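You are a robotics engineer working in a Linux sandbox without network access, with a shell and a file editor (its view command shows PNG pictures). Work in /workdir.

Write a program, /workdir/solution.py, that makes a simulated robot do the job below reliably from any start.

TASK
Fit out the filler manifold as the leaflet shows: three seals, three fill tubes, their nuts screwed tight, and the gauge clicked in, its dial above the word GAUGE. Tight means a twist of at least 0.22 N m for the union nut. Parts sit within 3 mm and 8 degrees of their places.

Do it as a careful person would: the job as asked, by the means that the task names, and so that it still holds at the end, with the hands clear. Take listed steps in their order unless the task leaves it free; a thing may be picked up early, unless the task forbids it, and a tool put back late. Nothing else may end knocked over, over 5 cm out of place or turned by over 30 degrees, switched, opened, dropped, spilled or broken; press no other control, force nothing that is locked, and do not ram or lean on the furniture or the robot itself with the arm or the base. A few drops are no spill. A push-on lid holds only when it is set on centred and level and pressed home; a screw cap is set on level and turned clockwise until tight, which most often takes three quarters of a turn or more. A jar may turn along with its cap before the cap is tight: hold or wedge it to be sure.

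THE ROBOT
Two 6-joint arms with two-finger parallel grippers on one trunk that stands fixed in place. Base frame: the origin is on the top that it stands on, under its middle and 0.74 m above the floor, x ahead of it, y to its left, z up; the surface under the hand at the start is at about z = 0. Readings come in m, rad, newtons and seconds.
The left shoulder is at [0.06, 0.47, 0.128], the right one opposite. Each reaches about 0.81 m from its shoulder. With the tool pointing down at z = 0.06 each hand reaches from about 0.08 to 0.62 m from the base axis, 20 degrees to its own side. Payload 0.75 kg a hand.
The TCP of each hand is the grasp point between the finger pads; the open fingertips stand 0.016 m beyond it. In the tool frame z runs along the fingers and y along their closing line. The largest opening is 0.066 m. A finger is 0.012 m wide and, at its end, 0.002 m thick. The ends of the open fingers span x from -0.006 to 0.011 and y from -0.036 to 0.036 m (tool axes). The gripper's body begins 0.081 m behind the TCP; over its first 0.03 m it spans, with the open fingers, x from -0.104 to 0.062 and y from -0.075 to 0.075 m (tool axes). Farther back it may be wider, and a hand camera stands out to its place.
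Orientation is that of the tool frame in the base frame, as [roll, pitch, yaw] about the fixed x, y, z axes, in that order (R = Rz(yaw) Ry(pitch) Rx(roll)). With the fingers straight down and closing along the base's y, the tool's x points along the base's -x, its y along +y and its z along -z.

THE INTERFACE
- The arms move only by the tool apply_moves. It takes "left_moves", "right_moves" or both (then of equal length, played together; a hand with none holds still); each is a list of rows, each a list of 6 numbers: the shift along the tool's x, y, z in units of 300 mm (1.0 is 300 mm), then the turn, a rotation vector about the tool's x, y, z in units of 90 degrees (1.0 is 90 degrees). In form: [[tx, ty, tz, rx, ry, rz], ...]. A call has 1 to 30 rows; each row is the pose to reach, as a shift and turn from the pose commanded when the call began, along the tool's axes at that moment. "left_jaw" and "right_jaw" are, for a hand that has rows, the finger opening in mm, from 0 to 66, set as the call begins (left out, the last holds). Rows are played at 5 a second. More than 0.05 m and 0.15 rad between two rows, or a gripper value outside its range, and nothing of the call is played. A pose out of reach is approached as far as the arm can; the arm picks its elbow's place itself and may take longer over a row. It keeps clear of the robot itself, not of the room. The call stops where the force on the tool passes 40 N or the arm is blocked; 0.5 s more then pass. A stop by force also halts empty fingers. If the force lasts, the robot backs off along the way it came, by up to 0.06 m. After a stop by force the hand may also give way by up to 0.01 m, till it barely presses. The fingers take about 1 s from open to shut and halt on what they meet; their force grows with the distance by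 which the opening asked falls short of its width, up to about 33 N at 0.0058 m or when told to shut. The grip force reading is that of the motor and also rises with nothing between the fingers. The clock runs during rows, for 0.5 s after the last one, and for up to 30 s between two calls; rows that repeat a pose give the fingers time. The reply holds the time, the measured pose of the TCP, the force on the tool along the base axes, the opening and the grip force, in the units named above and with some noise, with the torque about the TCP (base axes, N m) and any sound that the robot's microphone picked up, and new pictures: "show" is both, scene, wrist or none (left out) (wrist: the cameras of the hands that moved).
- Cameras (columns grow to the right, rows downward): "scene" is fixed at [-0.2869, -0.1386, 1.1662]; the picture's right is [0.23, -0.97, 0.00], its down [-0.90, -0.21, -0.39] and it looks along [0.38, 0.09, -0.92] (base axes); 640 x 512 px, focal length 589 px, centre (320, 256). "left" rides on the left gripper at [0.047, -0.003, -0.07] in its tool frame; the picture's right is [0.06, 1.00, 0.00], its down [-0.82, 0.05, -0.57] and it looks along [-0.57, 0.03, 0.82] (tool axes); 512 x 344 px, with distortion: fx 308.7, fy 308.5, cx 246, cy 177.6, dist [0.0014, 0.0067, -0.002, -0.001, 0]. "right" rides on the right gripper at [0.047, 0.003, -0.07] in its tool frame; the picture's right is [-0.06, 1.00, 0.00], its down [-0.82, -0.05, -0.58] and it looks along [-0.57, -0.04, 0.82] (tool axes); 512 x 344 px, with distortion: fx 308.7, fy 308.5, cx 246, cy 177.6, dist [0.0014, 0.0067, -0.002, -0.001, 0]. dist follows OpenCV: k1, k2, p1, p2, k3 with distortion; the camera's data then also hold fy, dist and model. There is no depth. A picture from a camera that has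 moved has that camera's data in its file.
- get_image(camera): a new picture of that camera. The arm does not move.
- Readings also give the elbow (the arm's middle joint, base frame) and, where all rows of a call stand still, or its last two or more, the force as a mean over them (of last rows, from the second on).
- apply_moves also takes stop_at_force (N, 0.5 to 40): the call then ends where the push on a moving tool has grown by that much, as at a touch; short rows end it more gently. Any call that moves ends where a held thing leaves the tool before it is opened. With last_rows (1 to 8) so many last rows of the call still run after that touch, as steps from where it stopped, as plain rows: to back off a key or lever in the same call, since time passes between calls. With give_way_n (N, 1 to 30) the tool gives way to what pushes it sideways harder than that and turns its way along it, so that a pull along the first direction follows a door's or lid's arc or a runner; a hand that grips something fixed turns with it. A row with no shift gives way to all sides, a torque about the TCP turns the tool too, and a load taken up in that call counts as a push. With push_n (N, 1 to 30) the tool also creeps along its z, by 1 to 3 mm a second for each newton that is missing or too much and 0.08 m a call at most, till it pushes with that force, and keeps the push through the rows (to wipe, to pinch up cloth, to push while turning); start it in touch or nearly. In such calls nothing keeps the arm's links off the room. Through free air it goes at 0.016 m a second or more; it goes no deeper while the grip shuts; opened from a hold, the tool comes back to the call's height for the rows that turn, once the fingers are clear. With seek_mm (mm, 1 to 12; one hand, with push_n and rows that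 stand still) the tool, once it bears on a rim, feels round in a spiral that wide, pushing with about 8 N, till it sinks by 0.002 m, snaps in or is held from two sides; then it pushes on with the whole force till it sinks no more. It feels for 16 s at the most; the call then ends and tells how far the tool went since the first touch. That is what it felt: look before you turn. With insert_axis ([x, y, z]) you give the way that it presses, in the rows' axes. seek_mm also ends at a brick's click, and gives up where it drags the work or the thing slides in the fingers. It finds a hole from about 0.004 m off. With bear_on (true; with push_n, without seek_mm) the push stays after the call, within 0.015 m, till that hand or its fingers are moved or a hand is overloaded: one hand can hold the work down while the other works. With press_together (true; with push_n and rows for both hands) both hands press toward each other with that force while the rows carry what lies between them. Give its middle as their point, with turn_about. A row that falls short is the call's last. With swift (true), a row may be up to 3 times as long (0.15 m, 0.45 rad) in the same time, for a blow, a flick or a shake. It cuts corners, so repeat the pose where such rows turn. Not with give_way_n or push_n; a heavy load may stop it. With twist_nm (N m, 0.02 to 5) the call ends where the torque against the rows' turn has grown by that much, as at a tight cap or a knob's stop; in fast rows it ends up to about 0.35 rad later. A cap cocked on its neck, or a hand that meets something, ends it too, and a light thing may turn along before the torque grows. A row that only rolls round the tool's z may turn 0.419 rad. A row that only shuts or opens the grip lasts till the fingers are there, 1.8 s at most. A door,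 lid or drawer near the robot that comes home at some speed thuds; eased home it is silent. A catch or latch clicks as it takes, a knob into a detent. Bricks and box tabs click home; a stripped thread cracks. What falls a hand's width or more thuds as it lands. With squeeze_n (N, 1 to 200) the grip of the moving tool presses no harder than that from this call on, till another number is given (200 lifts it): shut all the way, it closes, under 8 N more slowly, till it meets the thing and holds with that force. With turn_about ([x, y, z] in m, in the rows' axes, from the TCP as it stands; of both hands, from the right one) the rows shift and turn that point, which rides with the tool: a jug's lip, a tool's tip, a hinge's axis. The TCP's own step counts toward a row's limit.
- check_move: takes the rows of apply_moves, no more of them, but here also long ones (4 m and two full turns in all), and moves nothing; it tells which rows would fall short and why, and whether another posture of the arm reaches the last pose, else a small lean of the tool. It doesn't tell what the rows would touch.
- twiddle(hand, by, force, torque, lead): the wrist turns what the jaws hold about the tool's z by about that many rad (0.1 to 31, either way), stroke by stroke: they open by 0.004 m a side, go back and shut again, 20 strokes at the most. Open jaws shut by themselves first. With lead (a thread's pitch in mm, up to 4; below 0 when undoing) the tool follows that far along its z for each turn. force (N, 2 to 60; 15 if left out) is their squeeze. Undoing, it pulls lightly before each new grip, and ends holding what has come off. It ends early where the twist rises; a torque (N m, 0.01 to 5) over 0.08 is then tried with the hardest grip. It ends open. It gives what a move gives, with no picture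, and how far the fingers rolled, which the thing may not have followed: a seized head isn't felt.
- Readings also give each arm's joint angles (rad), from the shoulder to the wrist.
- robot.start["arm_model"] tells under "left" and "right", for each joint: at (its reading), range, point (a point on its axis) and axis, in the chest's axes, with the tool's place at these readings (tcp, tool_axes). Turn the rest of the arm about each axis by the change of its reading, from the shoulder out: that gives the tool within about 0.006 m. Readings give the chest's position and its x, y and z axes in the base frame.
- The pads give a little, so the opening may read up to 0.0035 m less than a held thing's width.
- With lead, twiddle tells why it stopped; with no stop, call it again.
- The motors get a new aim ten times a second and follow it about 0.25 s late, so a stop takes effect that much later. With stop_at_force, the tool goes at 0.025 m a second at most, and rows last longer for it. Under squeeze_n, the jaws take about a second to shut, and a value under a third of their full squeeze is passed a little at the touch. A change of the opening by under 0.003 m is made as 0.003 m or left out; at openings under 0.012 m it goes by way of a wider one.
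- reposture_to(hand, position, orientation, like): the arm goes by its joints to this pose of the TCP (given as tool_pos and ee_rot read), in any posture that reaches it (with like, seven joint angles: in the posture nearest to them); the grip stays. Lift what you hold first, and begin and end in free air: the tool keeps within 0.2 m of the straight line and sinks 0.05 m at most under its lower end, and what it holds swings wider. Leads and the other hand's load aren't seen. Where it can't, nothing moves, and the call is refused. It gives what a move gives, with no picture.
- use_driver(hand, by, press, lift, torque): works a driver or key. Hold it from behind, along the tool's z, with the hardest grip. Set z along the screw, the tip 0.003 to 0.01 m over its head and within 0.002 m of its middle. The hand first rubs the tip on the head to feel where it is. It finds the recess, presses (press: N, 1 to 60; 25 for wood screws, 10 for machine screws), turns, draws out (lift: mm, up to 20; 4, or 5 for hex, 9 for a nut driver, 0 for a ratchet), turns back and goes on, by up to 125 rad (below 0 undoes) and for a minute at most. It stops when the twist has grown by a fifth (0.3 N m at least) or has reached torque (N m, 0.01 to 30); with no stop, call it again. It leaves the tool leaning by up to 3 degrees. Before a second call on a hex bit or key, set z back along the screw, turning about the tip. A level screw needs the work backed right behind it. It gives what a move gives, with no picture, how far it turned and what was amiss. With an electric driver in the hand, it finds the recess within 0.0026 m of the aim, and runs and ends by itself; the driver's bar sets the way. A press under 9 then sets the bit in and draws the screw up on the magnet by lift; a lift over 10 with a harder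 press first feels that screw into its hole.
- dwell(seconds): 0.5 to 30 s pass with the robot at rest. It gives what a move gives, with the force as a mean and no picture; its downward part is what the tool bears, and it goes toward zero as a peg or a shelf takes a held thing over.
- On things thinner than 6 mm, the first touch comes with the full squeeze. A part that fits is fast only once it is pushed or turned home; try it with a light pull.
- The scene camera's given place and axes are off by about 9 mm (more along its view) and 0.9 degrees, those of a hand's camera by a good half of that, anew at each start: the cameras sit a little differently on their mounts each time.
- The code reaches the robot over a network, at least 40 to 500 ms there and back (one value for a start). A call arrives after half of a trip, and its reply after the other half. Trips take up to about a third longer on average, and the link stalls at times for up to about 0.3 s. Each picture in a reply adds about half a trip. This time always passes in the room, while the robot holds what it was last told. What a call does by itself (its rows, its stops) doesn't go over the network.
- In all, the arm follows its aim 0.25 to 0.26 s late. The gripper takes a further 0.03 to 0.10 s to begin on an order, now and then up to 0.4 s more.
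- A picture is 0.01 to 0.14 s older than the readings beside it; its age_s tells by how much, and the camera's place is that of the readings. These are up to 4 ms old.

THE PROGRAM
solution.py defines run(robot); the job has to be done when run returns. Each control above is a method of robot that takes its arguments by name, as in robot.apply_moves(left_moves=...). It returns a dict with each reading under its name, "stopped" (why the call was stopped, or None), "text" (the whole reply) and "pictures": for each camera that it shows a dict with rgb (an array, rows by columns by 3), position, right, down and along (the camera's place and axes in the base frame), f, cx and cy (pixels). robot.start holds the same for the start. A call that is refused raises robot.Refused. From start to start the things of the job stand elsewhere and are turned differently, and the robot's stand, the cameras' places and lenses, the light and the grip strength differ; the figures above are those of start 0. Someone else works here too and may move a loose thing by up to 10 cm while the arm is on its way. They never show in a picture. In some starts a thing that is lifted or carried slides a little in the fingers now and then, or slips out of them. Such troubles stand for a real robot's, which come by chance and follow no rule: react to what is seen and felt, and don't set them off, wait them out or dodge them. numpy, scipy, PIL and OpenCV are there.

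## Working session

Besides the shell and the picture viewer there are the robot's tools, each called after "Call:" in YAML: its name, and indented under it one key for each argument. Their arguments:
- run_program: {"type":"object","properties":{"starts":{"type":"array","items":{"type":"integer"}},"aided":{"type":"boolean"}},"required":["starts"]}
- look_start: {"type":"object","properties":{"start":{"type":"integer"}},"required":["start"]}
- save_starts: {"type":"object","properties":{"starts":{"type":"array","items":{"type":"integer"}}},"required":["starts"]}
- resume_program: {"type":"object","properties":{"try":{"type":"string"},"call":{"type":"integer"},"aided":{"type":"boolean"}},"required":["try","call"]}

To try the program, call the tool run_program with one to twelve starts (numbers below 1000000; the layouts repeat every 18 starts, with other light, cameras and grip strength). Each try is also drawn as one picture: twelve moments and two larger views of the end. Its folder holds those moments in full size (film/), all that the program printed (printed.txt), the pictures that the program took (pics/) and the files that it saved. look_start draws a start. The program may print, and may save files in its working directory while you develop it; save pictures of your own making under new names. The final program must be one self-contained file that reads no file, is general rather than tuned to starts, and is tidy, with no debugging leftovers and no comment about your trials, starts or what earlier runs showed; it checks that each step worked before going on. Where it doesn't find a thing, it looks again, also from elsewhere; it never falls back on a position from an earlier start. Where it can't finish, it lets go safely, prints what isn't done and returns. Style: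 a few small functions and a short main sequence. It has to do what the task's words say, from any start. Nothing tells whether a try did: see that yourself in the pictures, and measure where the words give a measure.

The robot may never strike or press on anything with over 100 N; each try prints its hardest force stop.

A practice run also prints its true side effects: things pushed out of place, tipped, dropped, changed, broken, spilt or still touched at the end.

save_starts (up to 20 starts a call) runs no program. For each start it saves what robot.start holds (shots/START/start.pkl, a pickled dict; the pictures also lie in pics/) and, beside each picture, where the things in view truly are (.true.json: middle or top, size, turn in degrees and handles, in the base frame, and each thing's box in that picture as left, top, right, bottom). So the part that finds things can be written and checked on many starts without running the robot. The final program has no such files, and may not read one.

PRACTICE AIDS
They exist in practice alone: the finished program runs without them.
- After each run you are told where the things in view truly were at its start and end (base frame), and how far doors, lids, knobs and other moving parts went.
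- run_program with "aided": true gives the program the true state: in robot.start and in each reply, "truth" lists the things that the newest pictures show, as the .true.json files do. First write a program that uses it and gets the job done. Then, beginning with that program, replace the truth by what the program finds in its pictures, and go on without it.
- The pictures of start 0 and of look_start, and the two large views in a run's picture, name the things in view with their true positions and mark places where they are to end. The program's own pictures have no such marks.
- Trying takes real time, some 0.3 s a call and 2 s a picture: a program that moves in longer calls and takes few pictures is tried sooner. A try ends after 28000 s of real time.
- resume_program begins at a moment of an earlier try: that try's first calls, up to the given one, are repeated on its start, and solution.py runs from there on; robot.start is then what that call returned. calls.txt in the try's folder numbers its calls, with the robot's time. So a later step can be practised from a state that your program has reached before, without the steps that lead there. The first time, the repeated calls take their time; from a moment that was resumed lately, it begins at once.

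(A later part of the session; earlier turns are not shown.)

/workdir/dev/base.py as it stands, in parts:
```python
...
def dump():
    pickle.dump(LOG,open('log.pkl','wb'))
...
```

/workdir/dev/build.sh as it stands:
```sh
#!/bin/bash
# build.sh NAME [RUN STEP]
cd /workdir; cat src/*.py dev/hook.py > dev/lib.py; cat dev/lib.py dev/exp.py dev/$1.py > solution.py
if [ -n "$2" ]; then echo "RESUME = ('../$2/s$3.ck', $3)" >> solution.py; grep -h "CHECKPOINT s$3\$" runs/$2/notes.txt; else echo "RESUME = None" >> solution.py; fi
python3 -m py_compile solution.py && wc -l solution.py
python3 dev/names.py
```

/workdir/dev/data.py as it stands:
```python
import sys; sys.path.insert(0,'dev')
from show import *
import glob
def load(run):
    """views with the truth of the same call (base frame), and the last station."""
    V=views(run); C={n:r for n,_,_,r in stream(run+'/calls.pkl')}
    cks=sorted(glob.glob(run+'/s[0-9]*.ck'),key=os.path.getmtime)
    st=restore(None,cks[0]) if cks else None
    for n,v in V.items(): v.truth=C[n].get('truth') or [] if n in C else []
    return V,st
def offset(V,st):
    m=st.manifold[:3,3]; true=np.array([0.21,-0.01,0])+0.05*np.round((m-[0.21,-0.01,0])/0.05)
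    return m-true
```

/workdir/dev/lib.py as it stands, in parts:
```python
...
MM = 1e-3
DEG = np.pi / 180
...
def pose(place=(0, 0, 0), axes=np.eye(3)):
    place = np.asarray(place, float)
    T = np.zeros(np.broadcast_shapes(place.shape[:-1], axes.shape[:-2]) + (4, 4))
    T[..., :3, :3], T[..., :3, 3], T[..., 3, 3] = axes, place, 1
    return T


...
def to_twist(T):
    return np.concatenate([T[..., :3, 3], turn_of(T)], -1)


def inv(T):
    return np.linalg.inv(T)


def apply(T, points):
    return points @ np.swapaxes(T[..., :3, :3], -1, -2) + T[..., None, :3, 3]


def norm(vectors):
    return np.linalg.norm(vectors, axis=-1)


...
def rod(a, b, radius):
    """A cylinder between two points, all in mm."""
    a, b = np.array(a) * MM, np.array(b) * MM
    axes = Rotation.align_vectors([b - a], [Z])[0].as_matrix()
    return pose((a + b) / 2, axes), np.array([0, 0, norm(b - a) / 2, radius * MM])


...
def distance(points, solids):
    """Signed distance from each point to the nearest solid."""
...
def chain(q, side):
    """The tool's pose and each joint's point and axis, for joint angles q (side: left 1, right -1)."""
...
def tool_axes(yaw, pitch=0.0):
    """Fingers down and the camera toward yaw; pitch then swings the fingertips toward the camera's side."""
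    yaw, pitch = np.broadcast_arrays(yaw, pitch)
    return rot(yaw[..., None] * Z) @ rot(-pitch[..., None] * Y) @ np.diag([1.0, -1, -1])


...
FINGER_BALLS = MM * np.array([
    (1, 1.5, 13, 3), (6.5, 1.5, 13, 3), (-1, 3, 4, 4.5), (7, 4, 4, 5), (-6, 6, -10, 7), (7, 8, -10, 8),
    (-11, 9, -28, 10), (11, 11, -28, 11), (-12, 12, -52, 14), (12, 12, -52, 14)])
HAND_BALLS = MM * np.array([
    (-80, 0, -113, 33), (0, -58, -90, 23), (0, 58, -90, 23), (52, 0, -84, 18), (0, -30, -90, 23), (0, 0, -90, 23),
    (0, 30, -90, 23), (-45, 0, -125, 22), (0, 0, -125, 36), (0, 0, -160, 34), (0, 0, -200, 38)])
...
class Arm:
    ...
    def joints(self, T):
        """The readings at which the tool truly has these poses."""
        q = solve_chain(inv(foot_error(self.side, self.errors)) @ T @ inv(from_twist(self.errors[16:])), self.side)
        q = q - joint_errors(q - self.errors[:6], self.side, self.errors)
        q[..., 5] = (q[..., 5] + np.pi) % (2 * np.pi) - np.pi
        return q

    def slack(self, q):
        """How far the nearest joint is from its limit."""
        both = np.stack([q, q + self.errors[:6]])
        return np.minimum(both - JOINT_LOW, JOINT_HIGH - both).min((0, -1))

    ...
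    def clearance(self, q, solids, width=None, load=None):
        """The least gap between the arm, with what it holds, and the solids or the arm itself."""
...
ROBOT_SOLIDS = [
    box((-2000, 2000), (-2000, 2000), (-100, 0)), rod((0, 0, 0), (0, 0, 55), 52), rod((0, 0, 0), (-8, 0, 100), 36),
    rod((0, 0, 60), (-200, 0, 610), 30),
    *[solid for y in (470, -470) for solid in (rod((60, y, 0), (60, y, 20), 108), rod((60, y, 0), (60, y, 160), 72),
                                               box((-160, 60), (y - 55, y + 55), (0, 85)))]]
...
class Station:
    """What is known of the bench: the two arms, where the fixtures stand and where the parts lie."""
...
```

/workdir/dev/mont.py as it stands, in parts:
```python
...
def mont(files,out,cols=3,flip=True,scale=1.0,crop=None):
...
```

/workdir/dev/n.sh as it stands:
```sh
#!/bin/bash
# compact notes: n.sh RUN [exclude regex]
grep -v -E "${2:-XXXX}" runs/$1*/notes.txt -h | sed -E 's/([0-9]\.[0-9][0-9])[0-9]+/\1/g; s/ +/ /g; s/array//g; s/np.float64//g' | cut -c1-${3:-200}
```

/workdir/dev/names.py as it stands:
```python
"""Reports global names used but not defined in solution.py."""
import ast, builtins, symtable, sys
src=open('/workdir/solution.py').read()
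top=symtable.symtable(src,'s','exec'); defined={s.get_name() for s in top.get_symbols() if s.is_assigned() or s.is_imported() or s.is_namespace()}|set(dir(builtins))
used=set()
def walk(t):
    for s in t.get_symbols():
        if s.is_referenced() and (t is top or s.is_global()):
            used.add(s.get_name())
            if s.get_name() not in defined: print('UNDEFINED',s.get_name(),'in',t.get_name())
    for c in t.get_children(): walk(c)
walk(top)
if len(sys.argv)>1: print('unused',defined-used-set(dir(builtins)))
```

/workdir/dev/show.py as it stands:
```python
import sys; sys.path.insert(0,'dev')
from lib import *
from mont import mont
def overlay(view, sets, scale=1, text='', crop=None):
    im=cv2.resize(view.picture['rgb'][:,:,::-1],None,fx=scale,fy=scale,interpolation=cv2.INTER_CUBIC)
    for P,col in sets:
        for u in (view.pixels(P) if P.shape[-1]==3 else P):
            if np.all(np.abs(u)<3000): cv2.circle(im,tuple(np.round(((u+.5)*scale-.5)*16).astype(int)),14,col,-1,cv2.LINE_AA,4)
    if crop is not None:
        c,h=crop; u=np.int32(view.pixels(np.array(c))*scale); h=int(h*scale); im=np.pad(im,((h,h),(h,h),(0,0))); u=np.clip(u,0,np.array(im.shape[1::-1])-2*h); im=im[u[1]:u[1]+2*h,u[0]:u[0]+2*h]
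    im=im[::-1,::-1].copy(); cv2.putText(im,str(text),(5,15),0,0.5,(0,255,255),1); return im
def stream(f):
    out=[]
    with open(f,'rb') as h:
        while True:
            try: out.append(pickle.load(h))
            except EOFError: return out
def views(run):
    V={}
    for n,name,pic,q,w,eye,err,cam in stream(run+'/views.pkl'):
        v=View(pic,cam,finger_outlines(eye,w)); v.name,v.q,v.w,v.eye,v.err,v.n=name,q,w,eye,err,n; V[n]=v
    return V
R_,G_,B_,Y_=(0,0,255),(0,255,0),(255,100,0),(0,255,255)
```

View /workdir/v/m.png

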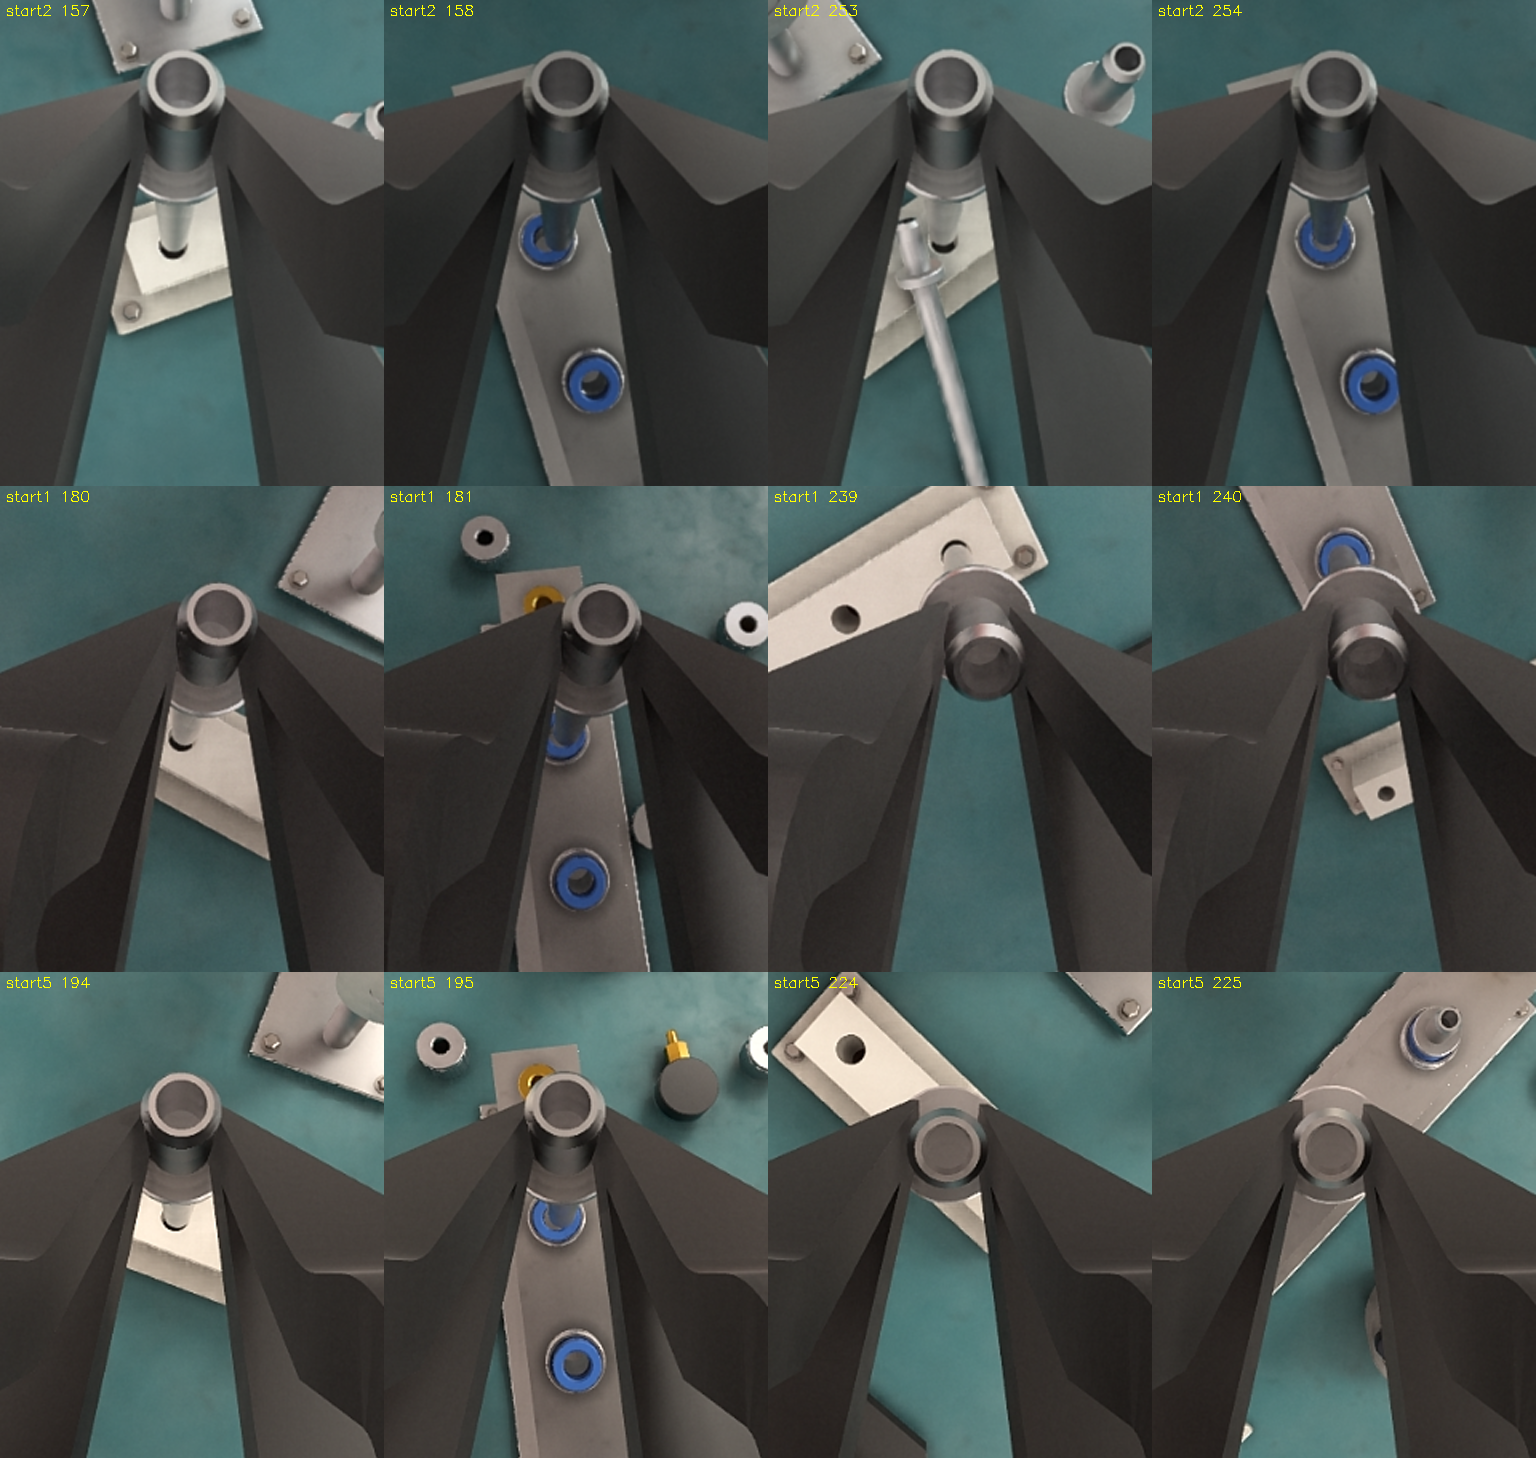

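```bash
cd /workdir; dev/n.sh 026_start4 'sight|solve|settle|  sink|  down|CHECK|\] eye|^ |drift' 150 | sed -n '1,/tube of head 3/p' | cut -c1-140; echo; dev/n.sh 026_start3 'sight|solve|settle|  sink|  down|CHECK|\] eye|^ |drift' 150 | grep -n "fixture\|survey\|TROUB" | head -20
```

```text
[0] ===== finding the manifold and the parts
[50] fixture leaflet 2 0.93 0.74 [ 391.21 -402.95 3.30 0.00 -0.00 -29.86] [0.45 0.67]
[50] fixture gauge stand 4 0.90 0.91 [ 277.41 -389.59 -0.89 -0.00 0.00 3.02] [0.10 0.13]
[50] survey ['leaflet', 'gauge stand'] ['nut', 'nut', 'gauge', 'nut', 'seal']
[53] fixture tube rack 3 0.79 0.69 [206.95 260.80 -0.60 0.00 0.00 -0.03] [0.09 0.08]
[53] survey ['leaflet', 'gauge stand', 'tube rack'] ['nut', 'nut', 'gauge', 'nut', 'seal']
[54] survey ['leaflet', 'gauge stand', 'tube rack'] ['nut', 'nut', 'gauge', 'nut', 'seal']
[55] survey ['leaflet', 'gauge stand', 'tube rack'] ['nut', 'nut', 'gauge', 'nut', 'seal']
[56] survey ['leaflet', 'gauge stand', 'tube rack'] ['nut', 'nut', 'gauge', 'nut', 'seal']
[58] survey ['leaflet', 'gauge stand', 'tube rack'] ['nut', 'nut', 'gauge', 'nut', 'seal']
[59] survey ['leaflet', 'gauge stand', 'tube rack'] ['nut', 'nut', 'gauge', 'nut', 'seal']
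[60] survey ['leaflet', 'gauge stand', 'tube rack'] ['nut', 'nut', 'gauge', 'nut', 'seal']
[62] survey ['leaflet', 'gauge stand', 'tube rack'] ['nut', 'nut', 'gauge', 'nut', 'seal']
[65] survey ['leaflet', 'gauge stand', 'tube rack'] ['nut', 'nut', 'gauge', 'nut', 'seal']
[66] survey ['leaflet', 'gauge stand', 'tube rack'] ['nut', 'nut', 'gauge', 'nut', 'seal']
[68] survey ['leaflet', 'gauge stand', 'tube rack'] ['nut', 'nut', 'gauge', 'nut', 'seal']
[70] survey ['leaflet', 'gauge stand', 'tube rack'] ['nut', 'nut', 'gauge', 'nut', 'seal', 'seal']
[72] survey ['leaflet', 'gauge stand', 'tube rack'] ['nut', 'nut', 'gauge', 'nut', 'seal', 'seal']
[76] survey ['leaflet', 'gauge stand', 'tube rack'] ['nut', 'nut', 'gauge', 'nut', 'seal', 'seal']
[78] survey ['leaflet', 'gauge stand', 'tube rack'] ['nut', 'nut', 'gauge', 'nut', 'seal', 'seal']
[78] ===== the seal of head 1
[78] plan seal -0.62 left pitch 0.33 [0.84 0.51 1.53 0.00 1.12 0.18] [1.19 0.26 1.41 0.01 1.49 0.18]
[80] again seal 0.95 0.72 [-0.65 -0.46 0.45 0.59 0.46 2.84]
[81] again seal 0.97 0.71 [ 0.51 -0.15 0.07 0.62 0.86 -17.65]
[85] shut 0.02 [ 0.51 -0.13 0.85]
[86] in hand 1.0 [ -0.61 -0.03 0.24 -0.93 -33.52 1.56 ] w 0.02 TRUE (([-1.2, -0.1, -0.7]), 1)
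[87] in hand 1.0 [ -0.01 0.00 0.09 3.86 -13.26 4.04] w 0.02 TRUE (([ 0.4, -0.4, -1.1]), 2)
[90] down [-0.03 -0.34 0.23]
[93] seated? 0.91 [-0.57 0.44 0.01 29.52 21.85 0. ]
[93] ===== the seal of head 3
[93] plan seal -1.55 left pitch 24.02 [0.92 0.71 1.25 0.35 1.47 0.89 ] [1.16 0.59 0.95 0.36 1.38 2.21]
[94] again seal 1.0 0.73 [-0.40 1.83 0.42 -0.00 -0.05 7.02]
[95] again seal 1.0 0.76 [-0.25 -0.18 0.31 -0.10 -0.07 3.12 ]
[99] shut 0.02 [-0.14 0.85 -1.23]
[100] in hand 0.96 [ 0.40 0.05 -0.41 -0.49 -0.83 0.51] w 0.02 TRUE (([0.1, 0.3, 0.4]), 0)
[101] in hand 0.92 [ -0.18 -0.00 0.2 2.93 -19.16 -2.57] w 0.02 TRUE (([0.4, 0.4, 0.4]), 0)
[104] down [-0.30 -0.07 2.60]
[107] seated? 0.79 [ -0.35 -0.81 0.80 25.68 -68.90 -0. ]
[107] ===== the seal of head 2
[141] TROUBLE fit_seal no seal was found
[167] TROUBLE fit_seal no seal was found
[194] TROUBLE fit_seal no seal was found
[221] TROUBLE fit_seal no seal was found
[239] plan seal -0.65 left pitch 0.09 [ 0.73 0.37 1.78 0.02 1.01 -2.36] [ 1.25 0.52 1.01 0.02 1.63 -2.37]
[241] again seal 0.97 0.65 [ 0.18 0.38 0.62 -0.30 0.79 12.87]
[242] again seal 0.91 0.65 [ 0.00 -0.12 0.54 0.18 1.43 -45.11]
[247] shut 0.02 [ 0.86 -0.94 0.50]
[248] in hand 1.0 [ 1.13 -0.02 -0.14 2.24 -29.50 2.26] w 0.02 TRUE (([ 0.6, 0.2, -0.3]), 1)
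[249] in hand 1.0 [-0.08 0.03 0.26 4.62 -3.13 1.87] w 0.02 TRUE (([-0.1, -0.5, -0.6]), 2)
[256] down [ 0.27 -0.03 -0.44]
[259] seated? 0.93 [ -0.12 0.03 0.31 -39.23 18.08 0. ]
[259] ===== the tube of head 3

2:[46] fixture leaflet 4 1.0 0.84 [ 404.11 -359.00 4.15 -0.00 -0. 33.41] [0.24 0.21]
3:[46] fixture gauge stand 3 1.0 0.86 [ 270.26 -440.54 0.19 -0.00 -0. 1.59] [0.13 0.12]
4:[46] survey ['leaflet', 'gauge stand'] ['nut', 'nut', 'nut', 'seal', 'seal', 'seal', 'gauge']
5:[48] survey ['leaflet', 'gauge stand'] ['nut', 'nut', 'nut', 'seal', 'seal', 'seal', 'gauge']
6:[49] fixture tube rack 3 0.63 0.67 [172.62 209.63 -0.02 0.00 0.00 2.29] [0.20 0.07]
7:[49] survey ['leaflet', 'gauge stand', 'tube rack'] ['nut', 'nut', 'nut', 'seal', 'seal', 'seal', 'gauge']
17:[66] TROUBLE fit_seal the seal did not sit in its recess
47:[124] TROUBLE fit_tube the tube is not where it was
50:[126] TROUBLE fit_tube the tube is not where it was
53:[128] TROUBLE fit_tube the tube is not where it was
54:[149] TROUBLE fit_tube no tube was found
55:[176] TROUBLE fit_tube no tube was found
```

```bash
cd /workdir; cat src/*.py dev/hook.py > dev/lib.py; time python3 dev/u5.py 'runs/026*' 2
```

```text
gauge<0.4 7 of 9; gauge<0.55 29 of 35; nut false 40 of 40; nut<0.25 5 of 7; nut<0.4 43 of 44; nut<0.55 126 of 128; seal<0.25 18 of 18; seal<0.4 22 of 23; seal<0.55 102 of 105; 
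views 343 s/view 0.12317158459921967
real	0m42.743s
user	1m22.065s
sys	0m1.320s
```

View /workdir/v/m.png

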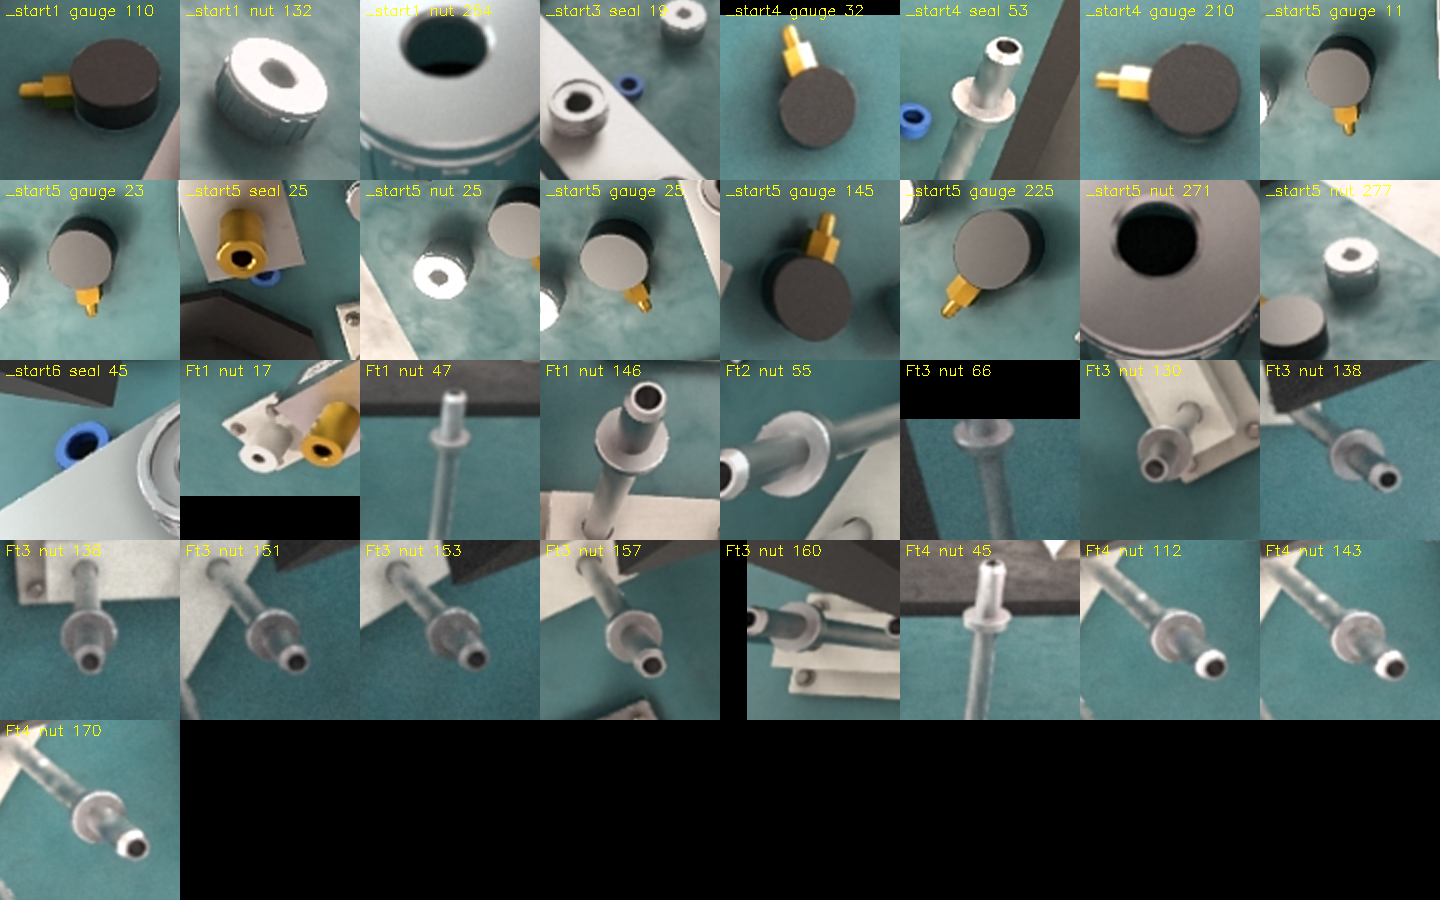

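```bash
cd /workdir; grep -n "TROUBLE" runs/026_start5/notes.txt; dev/n.sh 026_start5 'sight|solve|CHECK|\] eye|fixture|survey' 260 | awk '/seal of head 2/,/tube of head 3/' | head -50
```

```text
8:[14] TROUBLE get_ready the left hand camera did not find the manifold
109:[124] TROUBLE fit_seal the seal did not sit in its recess
130:[159] TROUBLE fit_seal the fingers missed the seal
136:[170] TROUBLE fit_seal the fingers missed the seal
297:[443] TROUBLE fit_nut the nut is not where it was
300:[447] TROUBLE fit_nut the nut is not where it was
303:[450] TROUBLE fit_nut the nut is not where it was
306:[454] TROUBLE fit_nut the nut is not where it was
309:[458] TROUBLE fit_nut the nut is not where it was
[143] ===== the seal of head 2
[147] plan seal -0.87 left pitch 11.99 [ 1.02 -0.37 2.73 -0.26 0.79 1.57] [ 1.42 0.56 0.95 -0.13 1.51 0.87 ]
[150] again seal 0.98 0.81 [ 0.27 -1.33 1.65 -0.39 4.17 12.47]
[151] again seal 1.0 0.81 [ 0.20 -0.16 0.56 -0.27 3.31 51.98]
[157] settle 5 [ 0.32 1.42 35.12]
[158] shut 0.0 [ 0.22 1.5 34.83]
[159] TROUBLE fit_seal the fingers missed the seal
[160] plan seal -0.87 left pitch 12.40 [ 1.03 -0.32 2.68 -0.24 0.87 1.97] [ 1.42 0.56 0.95 -0.13 1.51 0.87 ]
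[161] again seal 0.97 0.78 [ 0.50 0.32 0.15 -0.24 2.93 53.93]
[162] again seal 0.92 0.79 [ 0.09 -0.04 -0.41 -0.79 4.3 -33.82]
[168] settle 5 [-0.30 2.62 18.49 ]
[169] shut 0.0 [-0.42 2.61 17.77]
[170] TROUBLE fit_seal the fingers missed the seal
[171] plan seal -0.87 left pitch 12.81 [ 1.05 -0.34 2.70 -0.26 0.85 1.85] [ 1.42 0.56 0.95 -0.13 1.51 0.87 ]
[172] again seal 1.0 0.81 [ -0.47 -0.06 -0.10 -0.28 2.42 -19.00]
[173] again seal 1.0 0.81 [ 0.42 -0.12 -0.08 -0.13 4.74 47.83]
[176] settle 2 [-0.27 0.14 0.59]
[177] shut 0.02 [ 0.19 -0.02 0.17]
[178] in hand 0.91 [ -0.28 -0.02 0.32 12.04 -22.56 -0.94] w 0.02 TRUE (([-0.4, 0.2, 0.3]), 0)
[180] in hand 1.0 [-0.12 -0.03 0.51 3.9 -6.95 -0.28] w 0.02 TRUE (([-4.2, 0.9, 0. ]), 3)
[180] drift 0.91 [ 0.28 -0.09 0.13] [0.10 0.26 0.25 ]
[184] settle 3 [-0.01 -0.28 0.31]
[185] down [ 0.68 -0.32 -0.79]
[188] drift 0.97 [ 0.48 -0.22 -0.40] [0.24 1.02 0.60]
[188] drift 0.67 [-0.03 0.04 -0.1 ] [0.12 1.04 0.72]
[188] seated? 0.92 [ 0.37 -0.21 -0.25 -29.75 63.83 -0. ]
[188] ===== the tube of head 3
```

```bash
cd /workdir; dev/n.sh 026_start1 'sight|solve|CHECK|\] eye|fixture|survey|settle|sink|  down' 260 | awk '/setting the nut/,0' | head -40; grep -h TEXT runs/026*/notes.txt | sed -E 's/[0-9.]+/N/g' | sort | uniq -c | sort -rn | head -20
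```

```text
[261] ===== setting the nut of head 1
[261] plan nut -0.56 right pitch 24.03 [ 1.42 -0.01 2.43 0.62 0.58 -1.53] [ 1.21 0.48 1.14 0.25 1.19 -0.75]
[264] again nut 0.92 0.88 [ 1.53 -0.97 0.08 -0.14 3.74 -0.4 ]
[265] again nut 0.90 0.82 [-0.22 -0.15 -0.74 0.98 4.39 -0.12]
[268] shut 0.03 [-0.99 0.93 -0.02]
[269] in hand 0.72 [-0.17 0.08 0.01 11.87 -2.02 -5.24] w 0.03 TRUE (([ 0.2, 0.1, -0.5]), 0)
[270] in hand 0.81 [ 0.11 -0.07 -0.11 -8.05 -3.04 3.47] w 0.03 TRUE (([ 1.8, 0.4, -0.3]), 1)
[270] drift 0.41 [-0.26 0.00 0.50] [0.39 1.5 0.84]
[279] entered [0. 0. 0.]
[284] down [-0.29 0.40 1.76]
[286] ===== tightening the nut of head 1
[289] drift 0.72 [0.13 0.32 0.26] [0.15 0.67 0.86]
[299] stroke 5.19 [0.05, 0.03, 0.04, 0.06]
[310] stroke 5.19 [0.05, 0.12, 0.09, 0.08]
[323] stroke 5.19 [0.02, 0.06, 0.05, 0.07]
[334] stroke 3.86 [0.05, 0.05, 0.33]
[342] stroke 0.04 [0.49]
[342] tight 3.10 0.49
[343] ===== setting the nut of head 3
[343] plan nut -0.15 right pitch 0.12 [ 0.84 -0.01 2.35 -0.03 0.78 2.59] [ 1.21 0.19 1.52 -0.03 1.41 2.62 ]
[345] again nut 0.85 0.76 [-0.74 -0.13 0.54 -0.08 -0.37 0.00]
[346] again nut 0.82 0.79 [-0.22 -0.02 -0.07 1.80 2.73 -0.32]
[349] shut 0.03 [ 0.09 0.49 -1.04]
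[350] in hand 0.73 [ -0.69 -0.08 0.39 -1.24 -22.13 0.02] w 0.03 TRUE (([-0.9, 0.5, 0.4]), 0)
[351] in hand 0.43 [ 0.12 -0.14 0.83 13.90 -34.19 0.55] w 0.03 TRUE (([-0.4, -1.2, 4.4]), 4)
[351] drift 0.73 [ 1.13 -0.00 0.87 ] [0.29 1.5 1.11]
[359] entered [0. 0. 0.]
[363] down [-0.99 -0.24 3.62]
[365] ===== tightening the nut of head 3
[368] drift 1.0 [0.02 0.63 0.55 ] [0.19 0.90 0.69]
[378] stroke 5.19 [0.05, 0.07, 0.06, 0.07]
[390] stroke 5.19 [0.03, 0.09, 0.06, 0.02]
[405] stroke 5.19 [0.07, 0.09, 0.06, 0.08]
[414] apply_moves TEXT ['stopped in row 3 (right hand): the held thing left the tool; the commanded pose is now the measured one'] stopped in row 3 (right hand): the held thing left the tool; the commanded pose is now the measured one
[414] TROUBLE tighten_nut the right arm was held up: stopped in row 3 (right hand): the held thing left the tool; the commanded pose is now the measured one
[415] apply_moves TEXT ['stopped in row 3 (right hand): the held thing left the tool; the commanded pose is now the measured one'] stopped in row 3 (right hand): the held thing left the tool; the commanded pose is now the measured one
[418] drift 1.0 [-0.15 0.47 0.31] [0.18 0.89 0.73 ]
[428] stroke 3.08 [0.15, 0.1, 0.37]
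[436] stroke 0.03 [0.58]
[436] tight 0.49 0.58
      2 [N] apply_moves TEXT ['stopped in row N (right hand): the held thing left the tool; the commanded pose is now the measured one'] stopped in row N (right hand): the held thing left the tool; the commanded pose is now the measured one
```

```bash
cd /workdir; python3 - <<'E'
import sys; sys.path.insert(0,'dev')
from data import *
C={n:(kw,r) for n,_,kw,r in stream('runs/026_start1/calls.pkl')}
for n in list(range(349,353))+list(range(408,419)):
    kw,r=C[n]; print(n,len(kw['right_moves']),{k:v for k,v in kw.items() if 'moves' not in k},r['t'],r['right_grip_width'],r['right_grip_force'],r['right_tool_pos'],r['right_ft_force'],r['right_wrist_torque'],[(t['centre'],t['tilt']) for t in r.get('truth') or [] if t['name']=='union nut' and t['centre'][2]>0.03] if 'show' in kw else '')
V=views('runs/026_start1'); W=views('runs/026_start5')
mont([overlay(V[n],[],1,n) for n in (269,270,350,351,368,418)]+[overlay(W[n],[],1,n) for n in (443,447)],'v/m.png',4,scale=1)
C={n:(kw,r) for n,_,kw,r in stream('runs/026_start5/calls.pkl')}
for n in list(range(150,160))+list(range(161,170))+[173,174,175,176]:
    kw,r=C[n]; print(n,r['left_joint angles'],r['left_tool_pos'],r['left_ft_force'],np.round(np.array(kw['left_moves'][-1][:3])*300,1))
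E
```

```text
349 8 {'squeeze_n': 20, 'right_jaw': 0.0} 848.4 0.0381 19.8 [0.2465, -0.2688, 0.0193] [-1.6, -0.5, -0.1] [0.04, -0.01, 0.01] 
350 6 {'show': 'wrist'} 850.3 0.0381 19.4 [0.2463, -0.2692, 0.0596] [-1.7, -0.6, -9.1] [0.18, -0.2, 0.06] [([0.246, -0.27, 0.052], 0), ([0.21, 0.065, 0.155], 0)]
351 14 {'show': 'wrist'} 854.3 0.0381 19.3 [0.2111, -0.0808, 0.2198] [-5.8, -13.0, -8.2] [0.21, -0.22, 0.0] [([0.211, -0.084, 0.21], 4), ([0.21, 0.065, 0.155], 0)]
352 4 {} 856.0 0.0381 19.2 [0.2115, -0.0817, 0.1955] [3.0, 8.5, 4.9] [-0.22, 0.09, 0.0] 
408 2 {} 955.6 0.0542 0.0 [0.2086, -0.0807, 0.16] [3.9, 9.9, -0.4] [-0.21, 0.16, -0.01] 
409 7 {'squeeze_n': 18, 'right_jaw': 0.0} 958.5 0.0387 15.9 [0.2079, -0.0814, 0.1603] [3.7, 9.9, 0.0] [-0.28, 0.21, -0.03] 
410 2 {} 959.7 0.0387 15.9 [0.208, -0.0814, 0.1603] [-1.6, -6.6, 3.8] [0.23, -0.13, 0.04] 
411 5 {} 961.4 0.0387 15.2 [0.2078, -0.0794, 0.1598] [-0.3, -2.1, 2.2] [0.03, 0.18, 0.02] 
412 5 {} 963.7 0.0384 15.3 [0.2098, -0.0795, 0.1592] [0.3, 0.0, 2.4] [0.18, -0.13, 0.08] 
413 5 {} 965.6 0.0381 16.0 [0.2046, -0.0796, 0.1587] [-3.4, -6.4, 1.6] [0.07, 0.04, 0.16] 
414 3 {} 967.7 0.0322 14.8 [0.1963, -0.0727, 0.1582] [-0.9, -3.2, 0.1] [-0.15, 0.02, 0.05] 
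415 4 {} 969.6 0.0012 0.3 [0.1963, -0.0721, 0.1946] [0.7, 1.1, 1.3] [-0.07, 0.08, 0.0] 
416 20 {'show': 'none', 'right_jaw': 54.0} 974.4 0.0542 0.0 [0.2452, -0.0377, 0.2628] [1.2, 0.4, 5.4] [0.03, -0.1, -0.04] [([0.21, -0.085, 0.155], 0), ([0.21, 0.065, 0.155], 0)]
417 20 {'show': 'none', 'right_jaw': 54.0} 979.1 0.0542 0.1 [0.2102, -0.0786, 0.2136] [0.6, 1.7, 4.5] [0.24, -0.21, -0.02] [([0.21, -0.085, 0.155], 0), ([0.21, 0.065, 0.155], 0)]
418 3 {'show': 'wrist', 'right_jaw': 54.0} 980.6 0.0542 0.0 [0.2072, -0.0816, 0.2098] [-1.7, -4.5, -0.4] [0.23, -0.09, -0.04] [([0.21, -0.085, 0.155], 0), ([0.21, 0.065, 0.155], 0)]
150 [1.026, -0.525, 0.0, 2.665, -0.216, 1.002, 1.496] [0.1717, 0.3552, 0.0596] [4.8, -6.4, 1.2] [ 112.  -107.4  276.1]
151 [1.028, -0.522, 0.0, 2.67, -0.218, 0.99, 1.499] [0.1719, 0.3551, 0.0578] [-2.3, 1.3, 3.5] [ 4.1  1.  19.7]
152 [1.028, -0.52, 0.0, 2.67, -0.218, 0.99, 1.499] [0.1717, 0.3553, 0.0573] [1.0, -0.8, 1.6] [ 7.4  3.3 34.4]
153 [1.028, -0.52, 0.0, 2.67, -0.218, 0.99, 1.499] [0.1717, 0.3554, 0.0573] [-1.2, 0.0, 0.6] [ 8.5  6.2 36.9]
154 [1.028, -0.52, 0.0, 2.67, -0.218, 0.99, 1.499] [0.1715, 0.3552, 0.0569] [-1.1, 0.7, 2.1] [ 7.5  6.9 37.2]
155 [1.028, -0.52, 0.0, 2.67, -0.218, 0.99, 1.499] [0.1714, 0.3553, 0.0568] [0.0, 0.6, 0.9] [ 7.2  6.9 36.9]
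156 [1.028, -0.52, 0.0, 2.672, -0.216, 0.99, 1.499] [0.1714, 0.3553, 0.0568] [-0.6, 0.4, 1.2] [ 7.   6.7 36.8]
157 [1.028, -0.52, 0.0, 2.672, -0.216, 0.99, 1.499] [0.1714, 0.3554, 0.0567] [-0.1, 0.2, 1.2] [ 7.   6.7 36.8]
158 [1.028, -0.52, 0.0, 2.672, -0.218, 0.988, 1.503] [0.1713, 0.3555, 0.0564] [3.9, -6.0, -1.1] [0. 0. 0.]
159 [1.028, -0.52, 0.0, 2.674, -0.218, 0.988, 1.503] [0.1713, 0.3555, 0.0564] [0.5, -1.3, 0.2] [0. 0. 0.]
161 [1.035, -0.45, 0.0, 2.62, -0.211, 1.063, 1.915] [0.1705, 0.3555, 0.0593] [-0.3, 0.5, 3.9] [ 6.3  1.5 27.9]
162 [1.035, -0.377, 0.0, 2.644, -0.222, 0.988, 1.995] [0.1708, 0.3553, 0.0411] [0.0, -0.1, 3.1] [ 4.  -1.4 17.8]
163 [1.035, -0.375, 0.0, 2.644, -0.22, 0.988, 1.997] [0.1706, 0.3555, 0.0408] [0.1, -0.5, 3.8] [ 3.4 -1.  13.2]
164 [1.035, -0.375, 0.0, 2.644, -0.22, 0.988, 1.997] [0.1705, 0.3556, 0.0408] [-0.3, 0.5, 2.8] [ 3.6  2.7 22. ]
165 [1.035, -0.375, 0.0, 2.644, -0.22, 0.988, 1.997] [0.1705, 0.3557, 0.0407] [1.1, 0.9, 3.6] [ 2.9  2.5 22.1]
166 [1.035, -0.375, 0.0, 2.644, -0.22, 0.988, 1.997] [0.1704, 0.3557, 0.0406] [-0.2, 0.8, 3.1] [ 3.   2.4 22. ]
167 [1.035, -0.375, 0.0, 2.646, -0.22, 0.986, 1.997] [0.1705, 0.3557, 0.0407] [-0.2, 1.4, 3.4] [ 2.8  2.3 21.9]
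168 [1.035, -0.375, 0.0, 2.646, -0.22, 0.986, 1.997] [0.1705, 0.3558, 0.0406] [0.4, 1.4, 3.2] [ 3.   2.4 22. ]
169 [1.033, -0.374, 0.0, 2.646, -0.22, 0.984, 1.998] [0.1704, 0.3558, 0.0399] [-0.7, -0.1, 0.8] [0. 0. 0.]
173 [1.063, -0.405, 0.0, 2.67, -0.248, 0.953, 1.806] [0.1701, 0.3543, 0.0397] [1.7, -2.5, 5.4] [ 3.9  0.3 20.8]
174 [1.063, -0.367, 0.0, 2.688, -0.26, 0.904, 1.866] [0.1705, 0.3546, 0.0297] [0.8, -0.3, 4.6] [ 1.8 -0.5 12.8]
175 [1.052, -0.333, 0.0, 2.688, -0.255, 0.885, 1.866] [0.1707, 0.3548, 0.0239] [-2.7, 2.8, 3.5] [ 1.7 -3.6  4.2]
176 [1.051, -0.325, 0.0, 2.686, -0.257, 0.876, 1.874] [0.1711, 0.354, 0.0226] [-2.1, 4.0, 2.9] [-0.2 -0.9  0.9]
```

View /workdir/v/m.png

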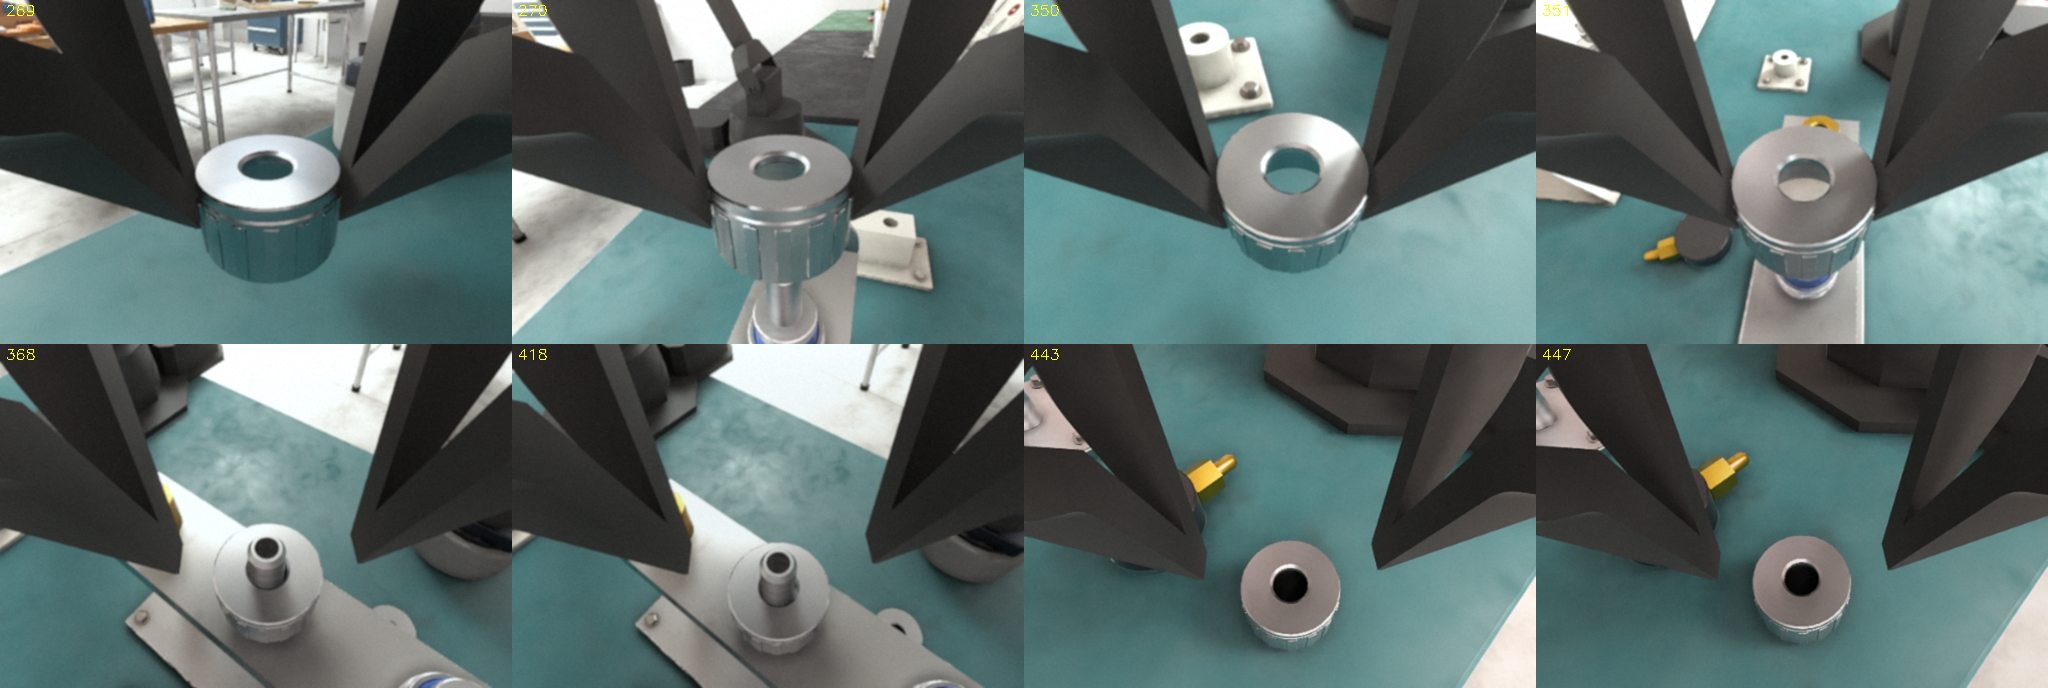

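```bash
cd /workdir; python3 - <<'E'
import sys; sys.path.insert(0,'dev')
from data import *
def gaps(q,side,w=0.04):
    T=chain(q,side)[0]
    finger = FINGER_BALLS + [0, w / 2, 0, 0]
    balls = np.vstack([HAND_BALLS, finger, finger * [1, -1, 1, 1]])
    P=apply(T,balls[:,:3]); out=[]
    y=470*side
    pts=chain(q,side)[1]
    for name,s in (('foot',[rod((60,y,0),(60,y,160),72)]),('plate',[rod((60,y,0),(60,y,20),108)]),('mast',ROBOT_SOLIDS[1:4]),('upper',[rod(pts[1]/MM,pts[2]/MM,45)])):
        d=distance(P,s)-balls[:,3]; out.append((name,round(float(d.min())*1e3),int(d.argmin())))
    return out
C={n:(kw,r) for n,_,kw,r in stream('runs/026_start5/calls.pkl')}
for n in (150,152,157,161,163,168,173,174,175,176):
    q=np.array(C[n][1]['left_joint angles'])[[0,1,3,4,5,6]]; print(n,gaps(q,1))
# least gaps reached anywhere
for run in sorted(glob.glob('runs/02[56]*'))+glob.glob('runs/011*'):
    best={}
    for n,_,kw,r in stream(run+'/calls.pkl'):
        for nm,side in (('left',1),('right',-1)):
            if nm+'_moves' in kw:
                for g in gaps(np.array(r[nm+'_joint angles'])[[0,1,3,4,5,6]],side,r[nm+'_grip_width']): best[g[0]]=min(best.get(g[0],(999,)),(g[1],g[2],n))
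    print(run,best)
E
```

```text
150 [('foot', 8, 2), ('plate', 37, 12), ('mast', 282, 1), ('upper', 37, 2)]
152 [('foot', 8, 2), ('plate', 36, 12), ('mast', 281, 1), ('upper', 37, 2)]
157 [('foot', 7, 2), ('plate', 35, 12), ('mast', 281, 1), ('upper', 37, 2)]
161 [('foot', 11, 2), ('plate', 36, 12), ('mast', 271, 3), ('upper', 40, 2)]
163 [('foot', 14, 2), ('plate', 27, 14), ('mast', 264, 3), ('upper', 42, 2)]
168 [('foot', 13, 2), ('plate', 27, 14), ('mast', 264, 3), ('upper', 41, 2)]
173 [('foot', 9, 2), ('plate', 26, 14), ('mast', 269, 3), ('upper', 37, 2)]
174 [('foot', 9, 2), ('plate', 22, 16), ('mast', 267, 3), ('upper', 38, 2)]
175 [('foot', 10, 2), ('plate', 19, 16), ('mast', 266, 3), ('upper', 41, 2)]
176 [('foot', 12, 2), ('plate', 20, 16), ('mast', 265, 3), ('upper', 42, 2)]Traceback (most recent call last):
  File "<stdin>", line 19, in <module>
  File "/workdir/dev/show.py", line 14, in stream
    with open(f,'rb') as h:
         ~~~~^^^^^^^^
FileNotFoundError: [Errno 2] No such file or directory: 'runs/025_start1/calls.pkl'
```

```bash
cd /workdir; rm -rf runs/025*; python3 - <<'E'
import sys; sys.path.insert(0,'dev')
from data import *
def gaps(q,side,w=0.04):
    T=chain(q,side)[0]
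    finger = FINGER_BALLS + [0, w / 2, 0, 0]
    balls = np.vstack([HAND_BALLS, finger, finger * [1, -1, 1, 1]])
    P=apply(T,balls[:,:3]); out=[]
    y=470*side
    pts=chain(q,side)[1]
    for name,s in (('foot',[rod((60,y,0),(60,y,160),72)]),('mast',ROBOT_SOLIDS[1:4]),('upper',[rod(pts[1]/MM,pts[2]/MM,45)])):
        d=distance(P,s)-balls[:,3]; out.append((name,round(float(d.min())*1e3),int(d.argmin())))
    return out
for run in sorted(glob.glob('runs/02[46]*'))+glob.glob('runs/011*'):
    best={}
    for n,_,kw,r in stream(run+'/calls.pkl'):
        for nm,side in (('left',1),('right',-1)):
            if nm+'_moves' in kw:
                for g in gaps(np.array(r[nm+'_joint angles'])[[0,1,3,4,5,6]],side,r[nm+'_grip_width']): best[g[0]]=min(best.get(g[0],(999,)),(g[1],g[2],n))
    print(run,best)
E
grep -l check_move dev/*.py; sed -n 1,30p dev/exp.py
```

```text
runs/024_start0 {'foot': (58, 3, 357), 'mast': (155, 0, 321), 'upper': (88, 3, 357)}
runs/026_start1 {'foot': (58, 0, 176), 'mast': (13, 27, 161), 'upper': (64, 22, 61)}
runs/026_start2 {'foot': (86, 21, 54), 'mast': (34, 22, 339), 'upper': (80, 0, 392)}
runs/026_start3 {'foot': (49, 0, 124), 'mast': (59, 10, 43), 'upper': (78, 0, 124)}
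runs/026_start4 {'foot': (82, 12, 189), 'mast': (25, 0, 15), 'upper': (75, 15, 68)}
runs/026_start5 {'foot': (7, 2, 156), 'mast': (29, 0, 106), 'upper': (36, 2, 159)}
runs/026_start6 {'foot': (82, 0, 93), 'mast': (14, 30, 81), 'upper': (82, 25, 64)}
runs/011_start0 {'foot': (126, 0, 17), 'mast': (47, 0, 11), 'upper': (148, 0, 17)}
runs/011_start9 {'foot': (118, 0, 15), 'mast': (41, 1, 21), 'upper': (134, 0, 15)}
dev/e4.py
def truth(name):
    return [(np.round(np.array(t['centre']) / MM).astype(int).tolist(), t['tilt'], t['yaw']) for t in ROBOT[0].truth if t['name'] == name]
```

```bash
cd /workdir; cat > dev/g1.py <<'E'
@harness
def run(robot):
    st=Station(robot); rng=np.random.default_rng(1); out=[]
    for arm in st.arms:
        side=arm.side
        for kind in ('mast','foot'):
            c=np.array([0,0,0]) if kind=='mast' else np.array([0.06,0.47*side,0])
            sol=ROBOT_SOLIDS[1:4] if kind=='mast' else [rod((60,470*side,0),(60,470*side,160),72)]
            N=20000; a=rng.uniform(-np.pi,np.pi,N); r=rng.uniform(0.05,0.25,N)
            P=c+np.c_[r*np.cos(a),r*np.sin(a),rng.choice([0.02,0.02,0.16,0.25] if kind=='mast' else [0.02],N)]
            T=pose(P,tool_axes(rng.uniform(-np.pi,np.pi,N),rng.uniform(-30,30,N)*DEG))
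            q=arm.joints(T); g=arm.clearance(q,sol,0.066); up=arm.joints(pose(0.12*(P-c)/norm(P-c)[:,None]*[1,1,0]+0.05*Z)@T)
            ok=(arm.slack(q)>0.05)&(g>-0.02)&(g<0.035)&(arm.slack(up)>0.05)&(arm.clearance(up,ROBOT_SOLIDS[1:],0.066)>0.04)&(np.abs(up-q).max(1)<1.2)
            for i in np.where(ok)[0][:45]:
                path=np.vstack([np.linspace(arm.q,up[i],14)[1:],np.linspace(up[i],q[i],5)[1:]])
                rows=to_twist(inv(chain(arm.q,side)[0])@chain(path,side)[0])/np.repeat([0.3,np.pi/2],3)
                try: t=robot.robot.check_move(**{arm.name+'_moves':rows.tolist()})['text']
                except robot.Refused as e: t='REF '+str(e)
                out.append((kind,side,q[i],g[i],t))
    pickle.dump(out,open('probe.pkl','wb'))
E
dev/build.sh g1
```

```text
1580 solution.py
```

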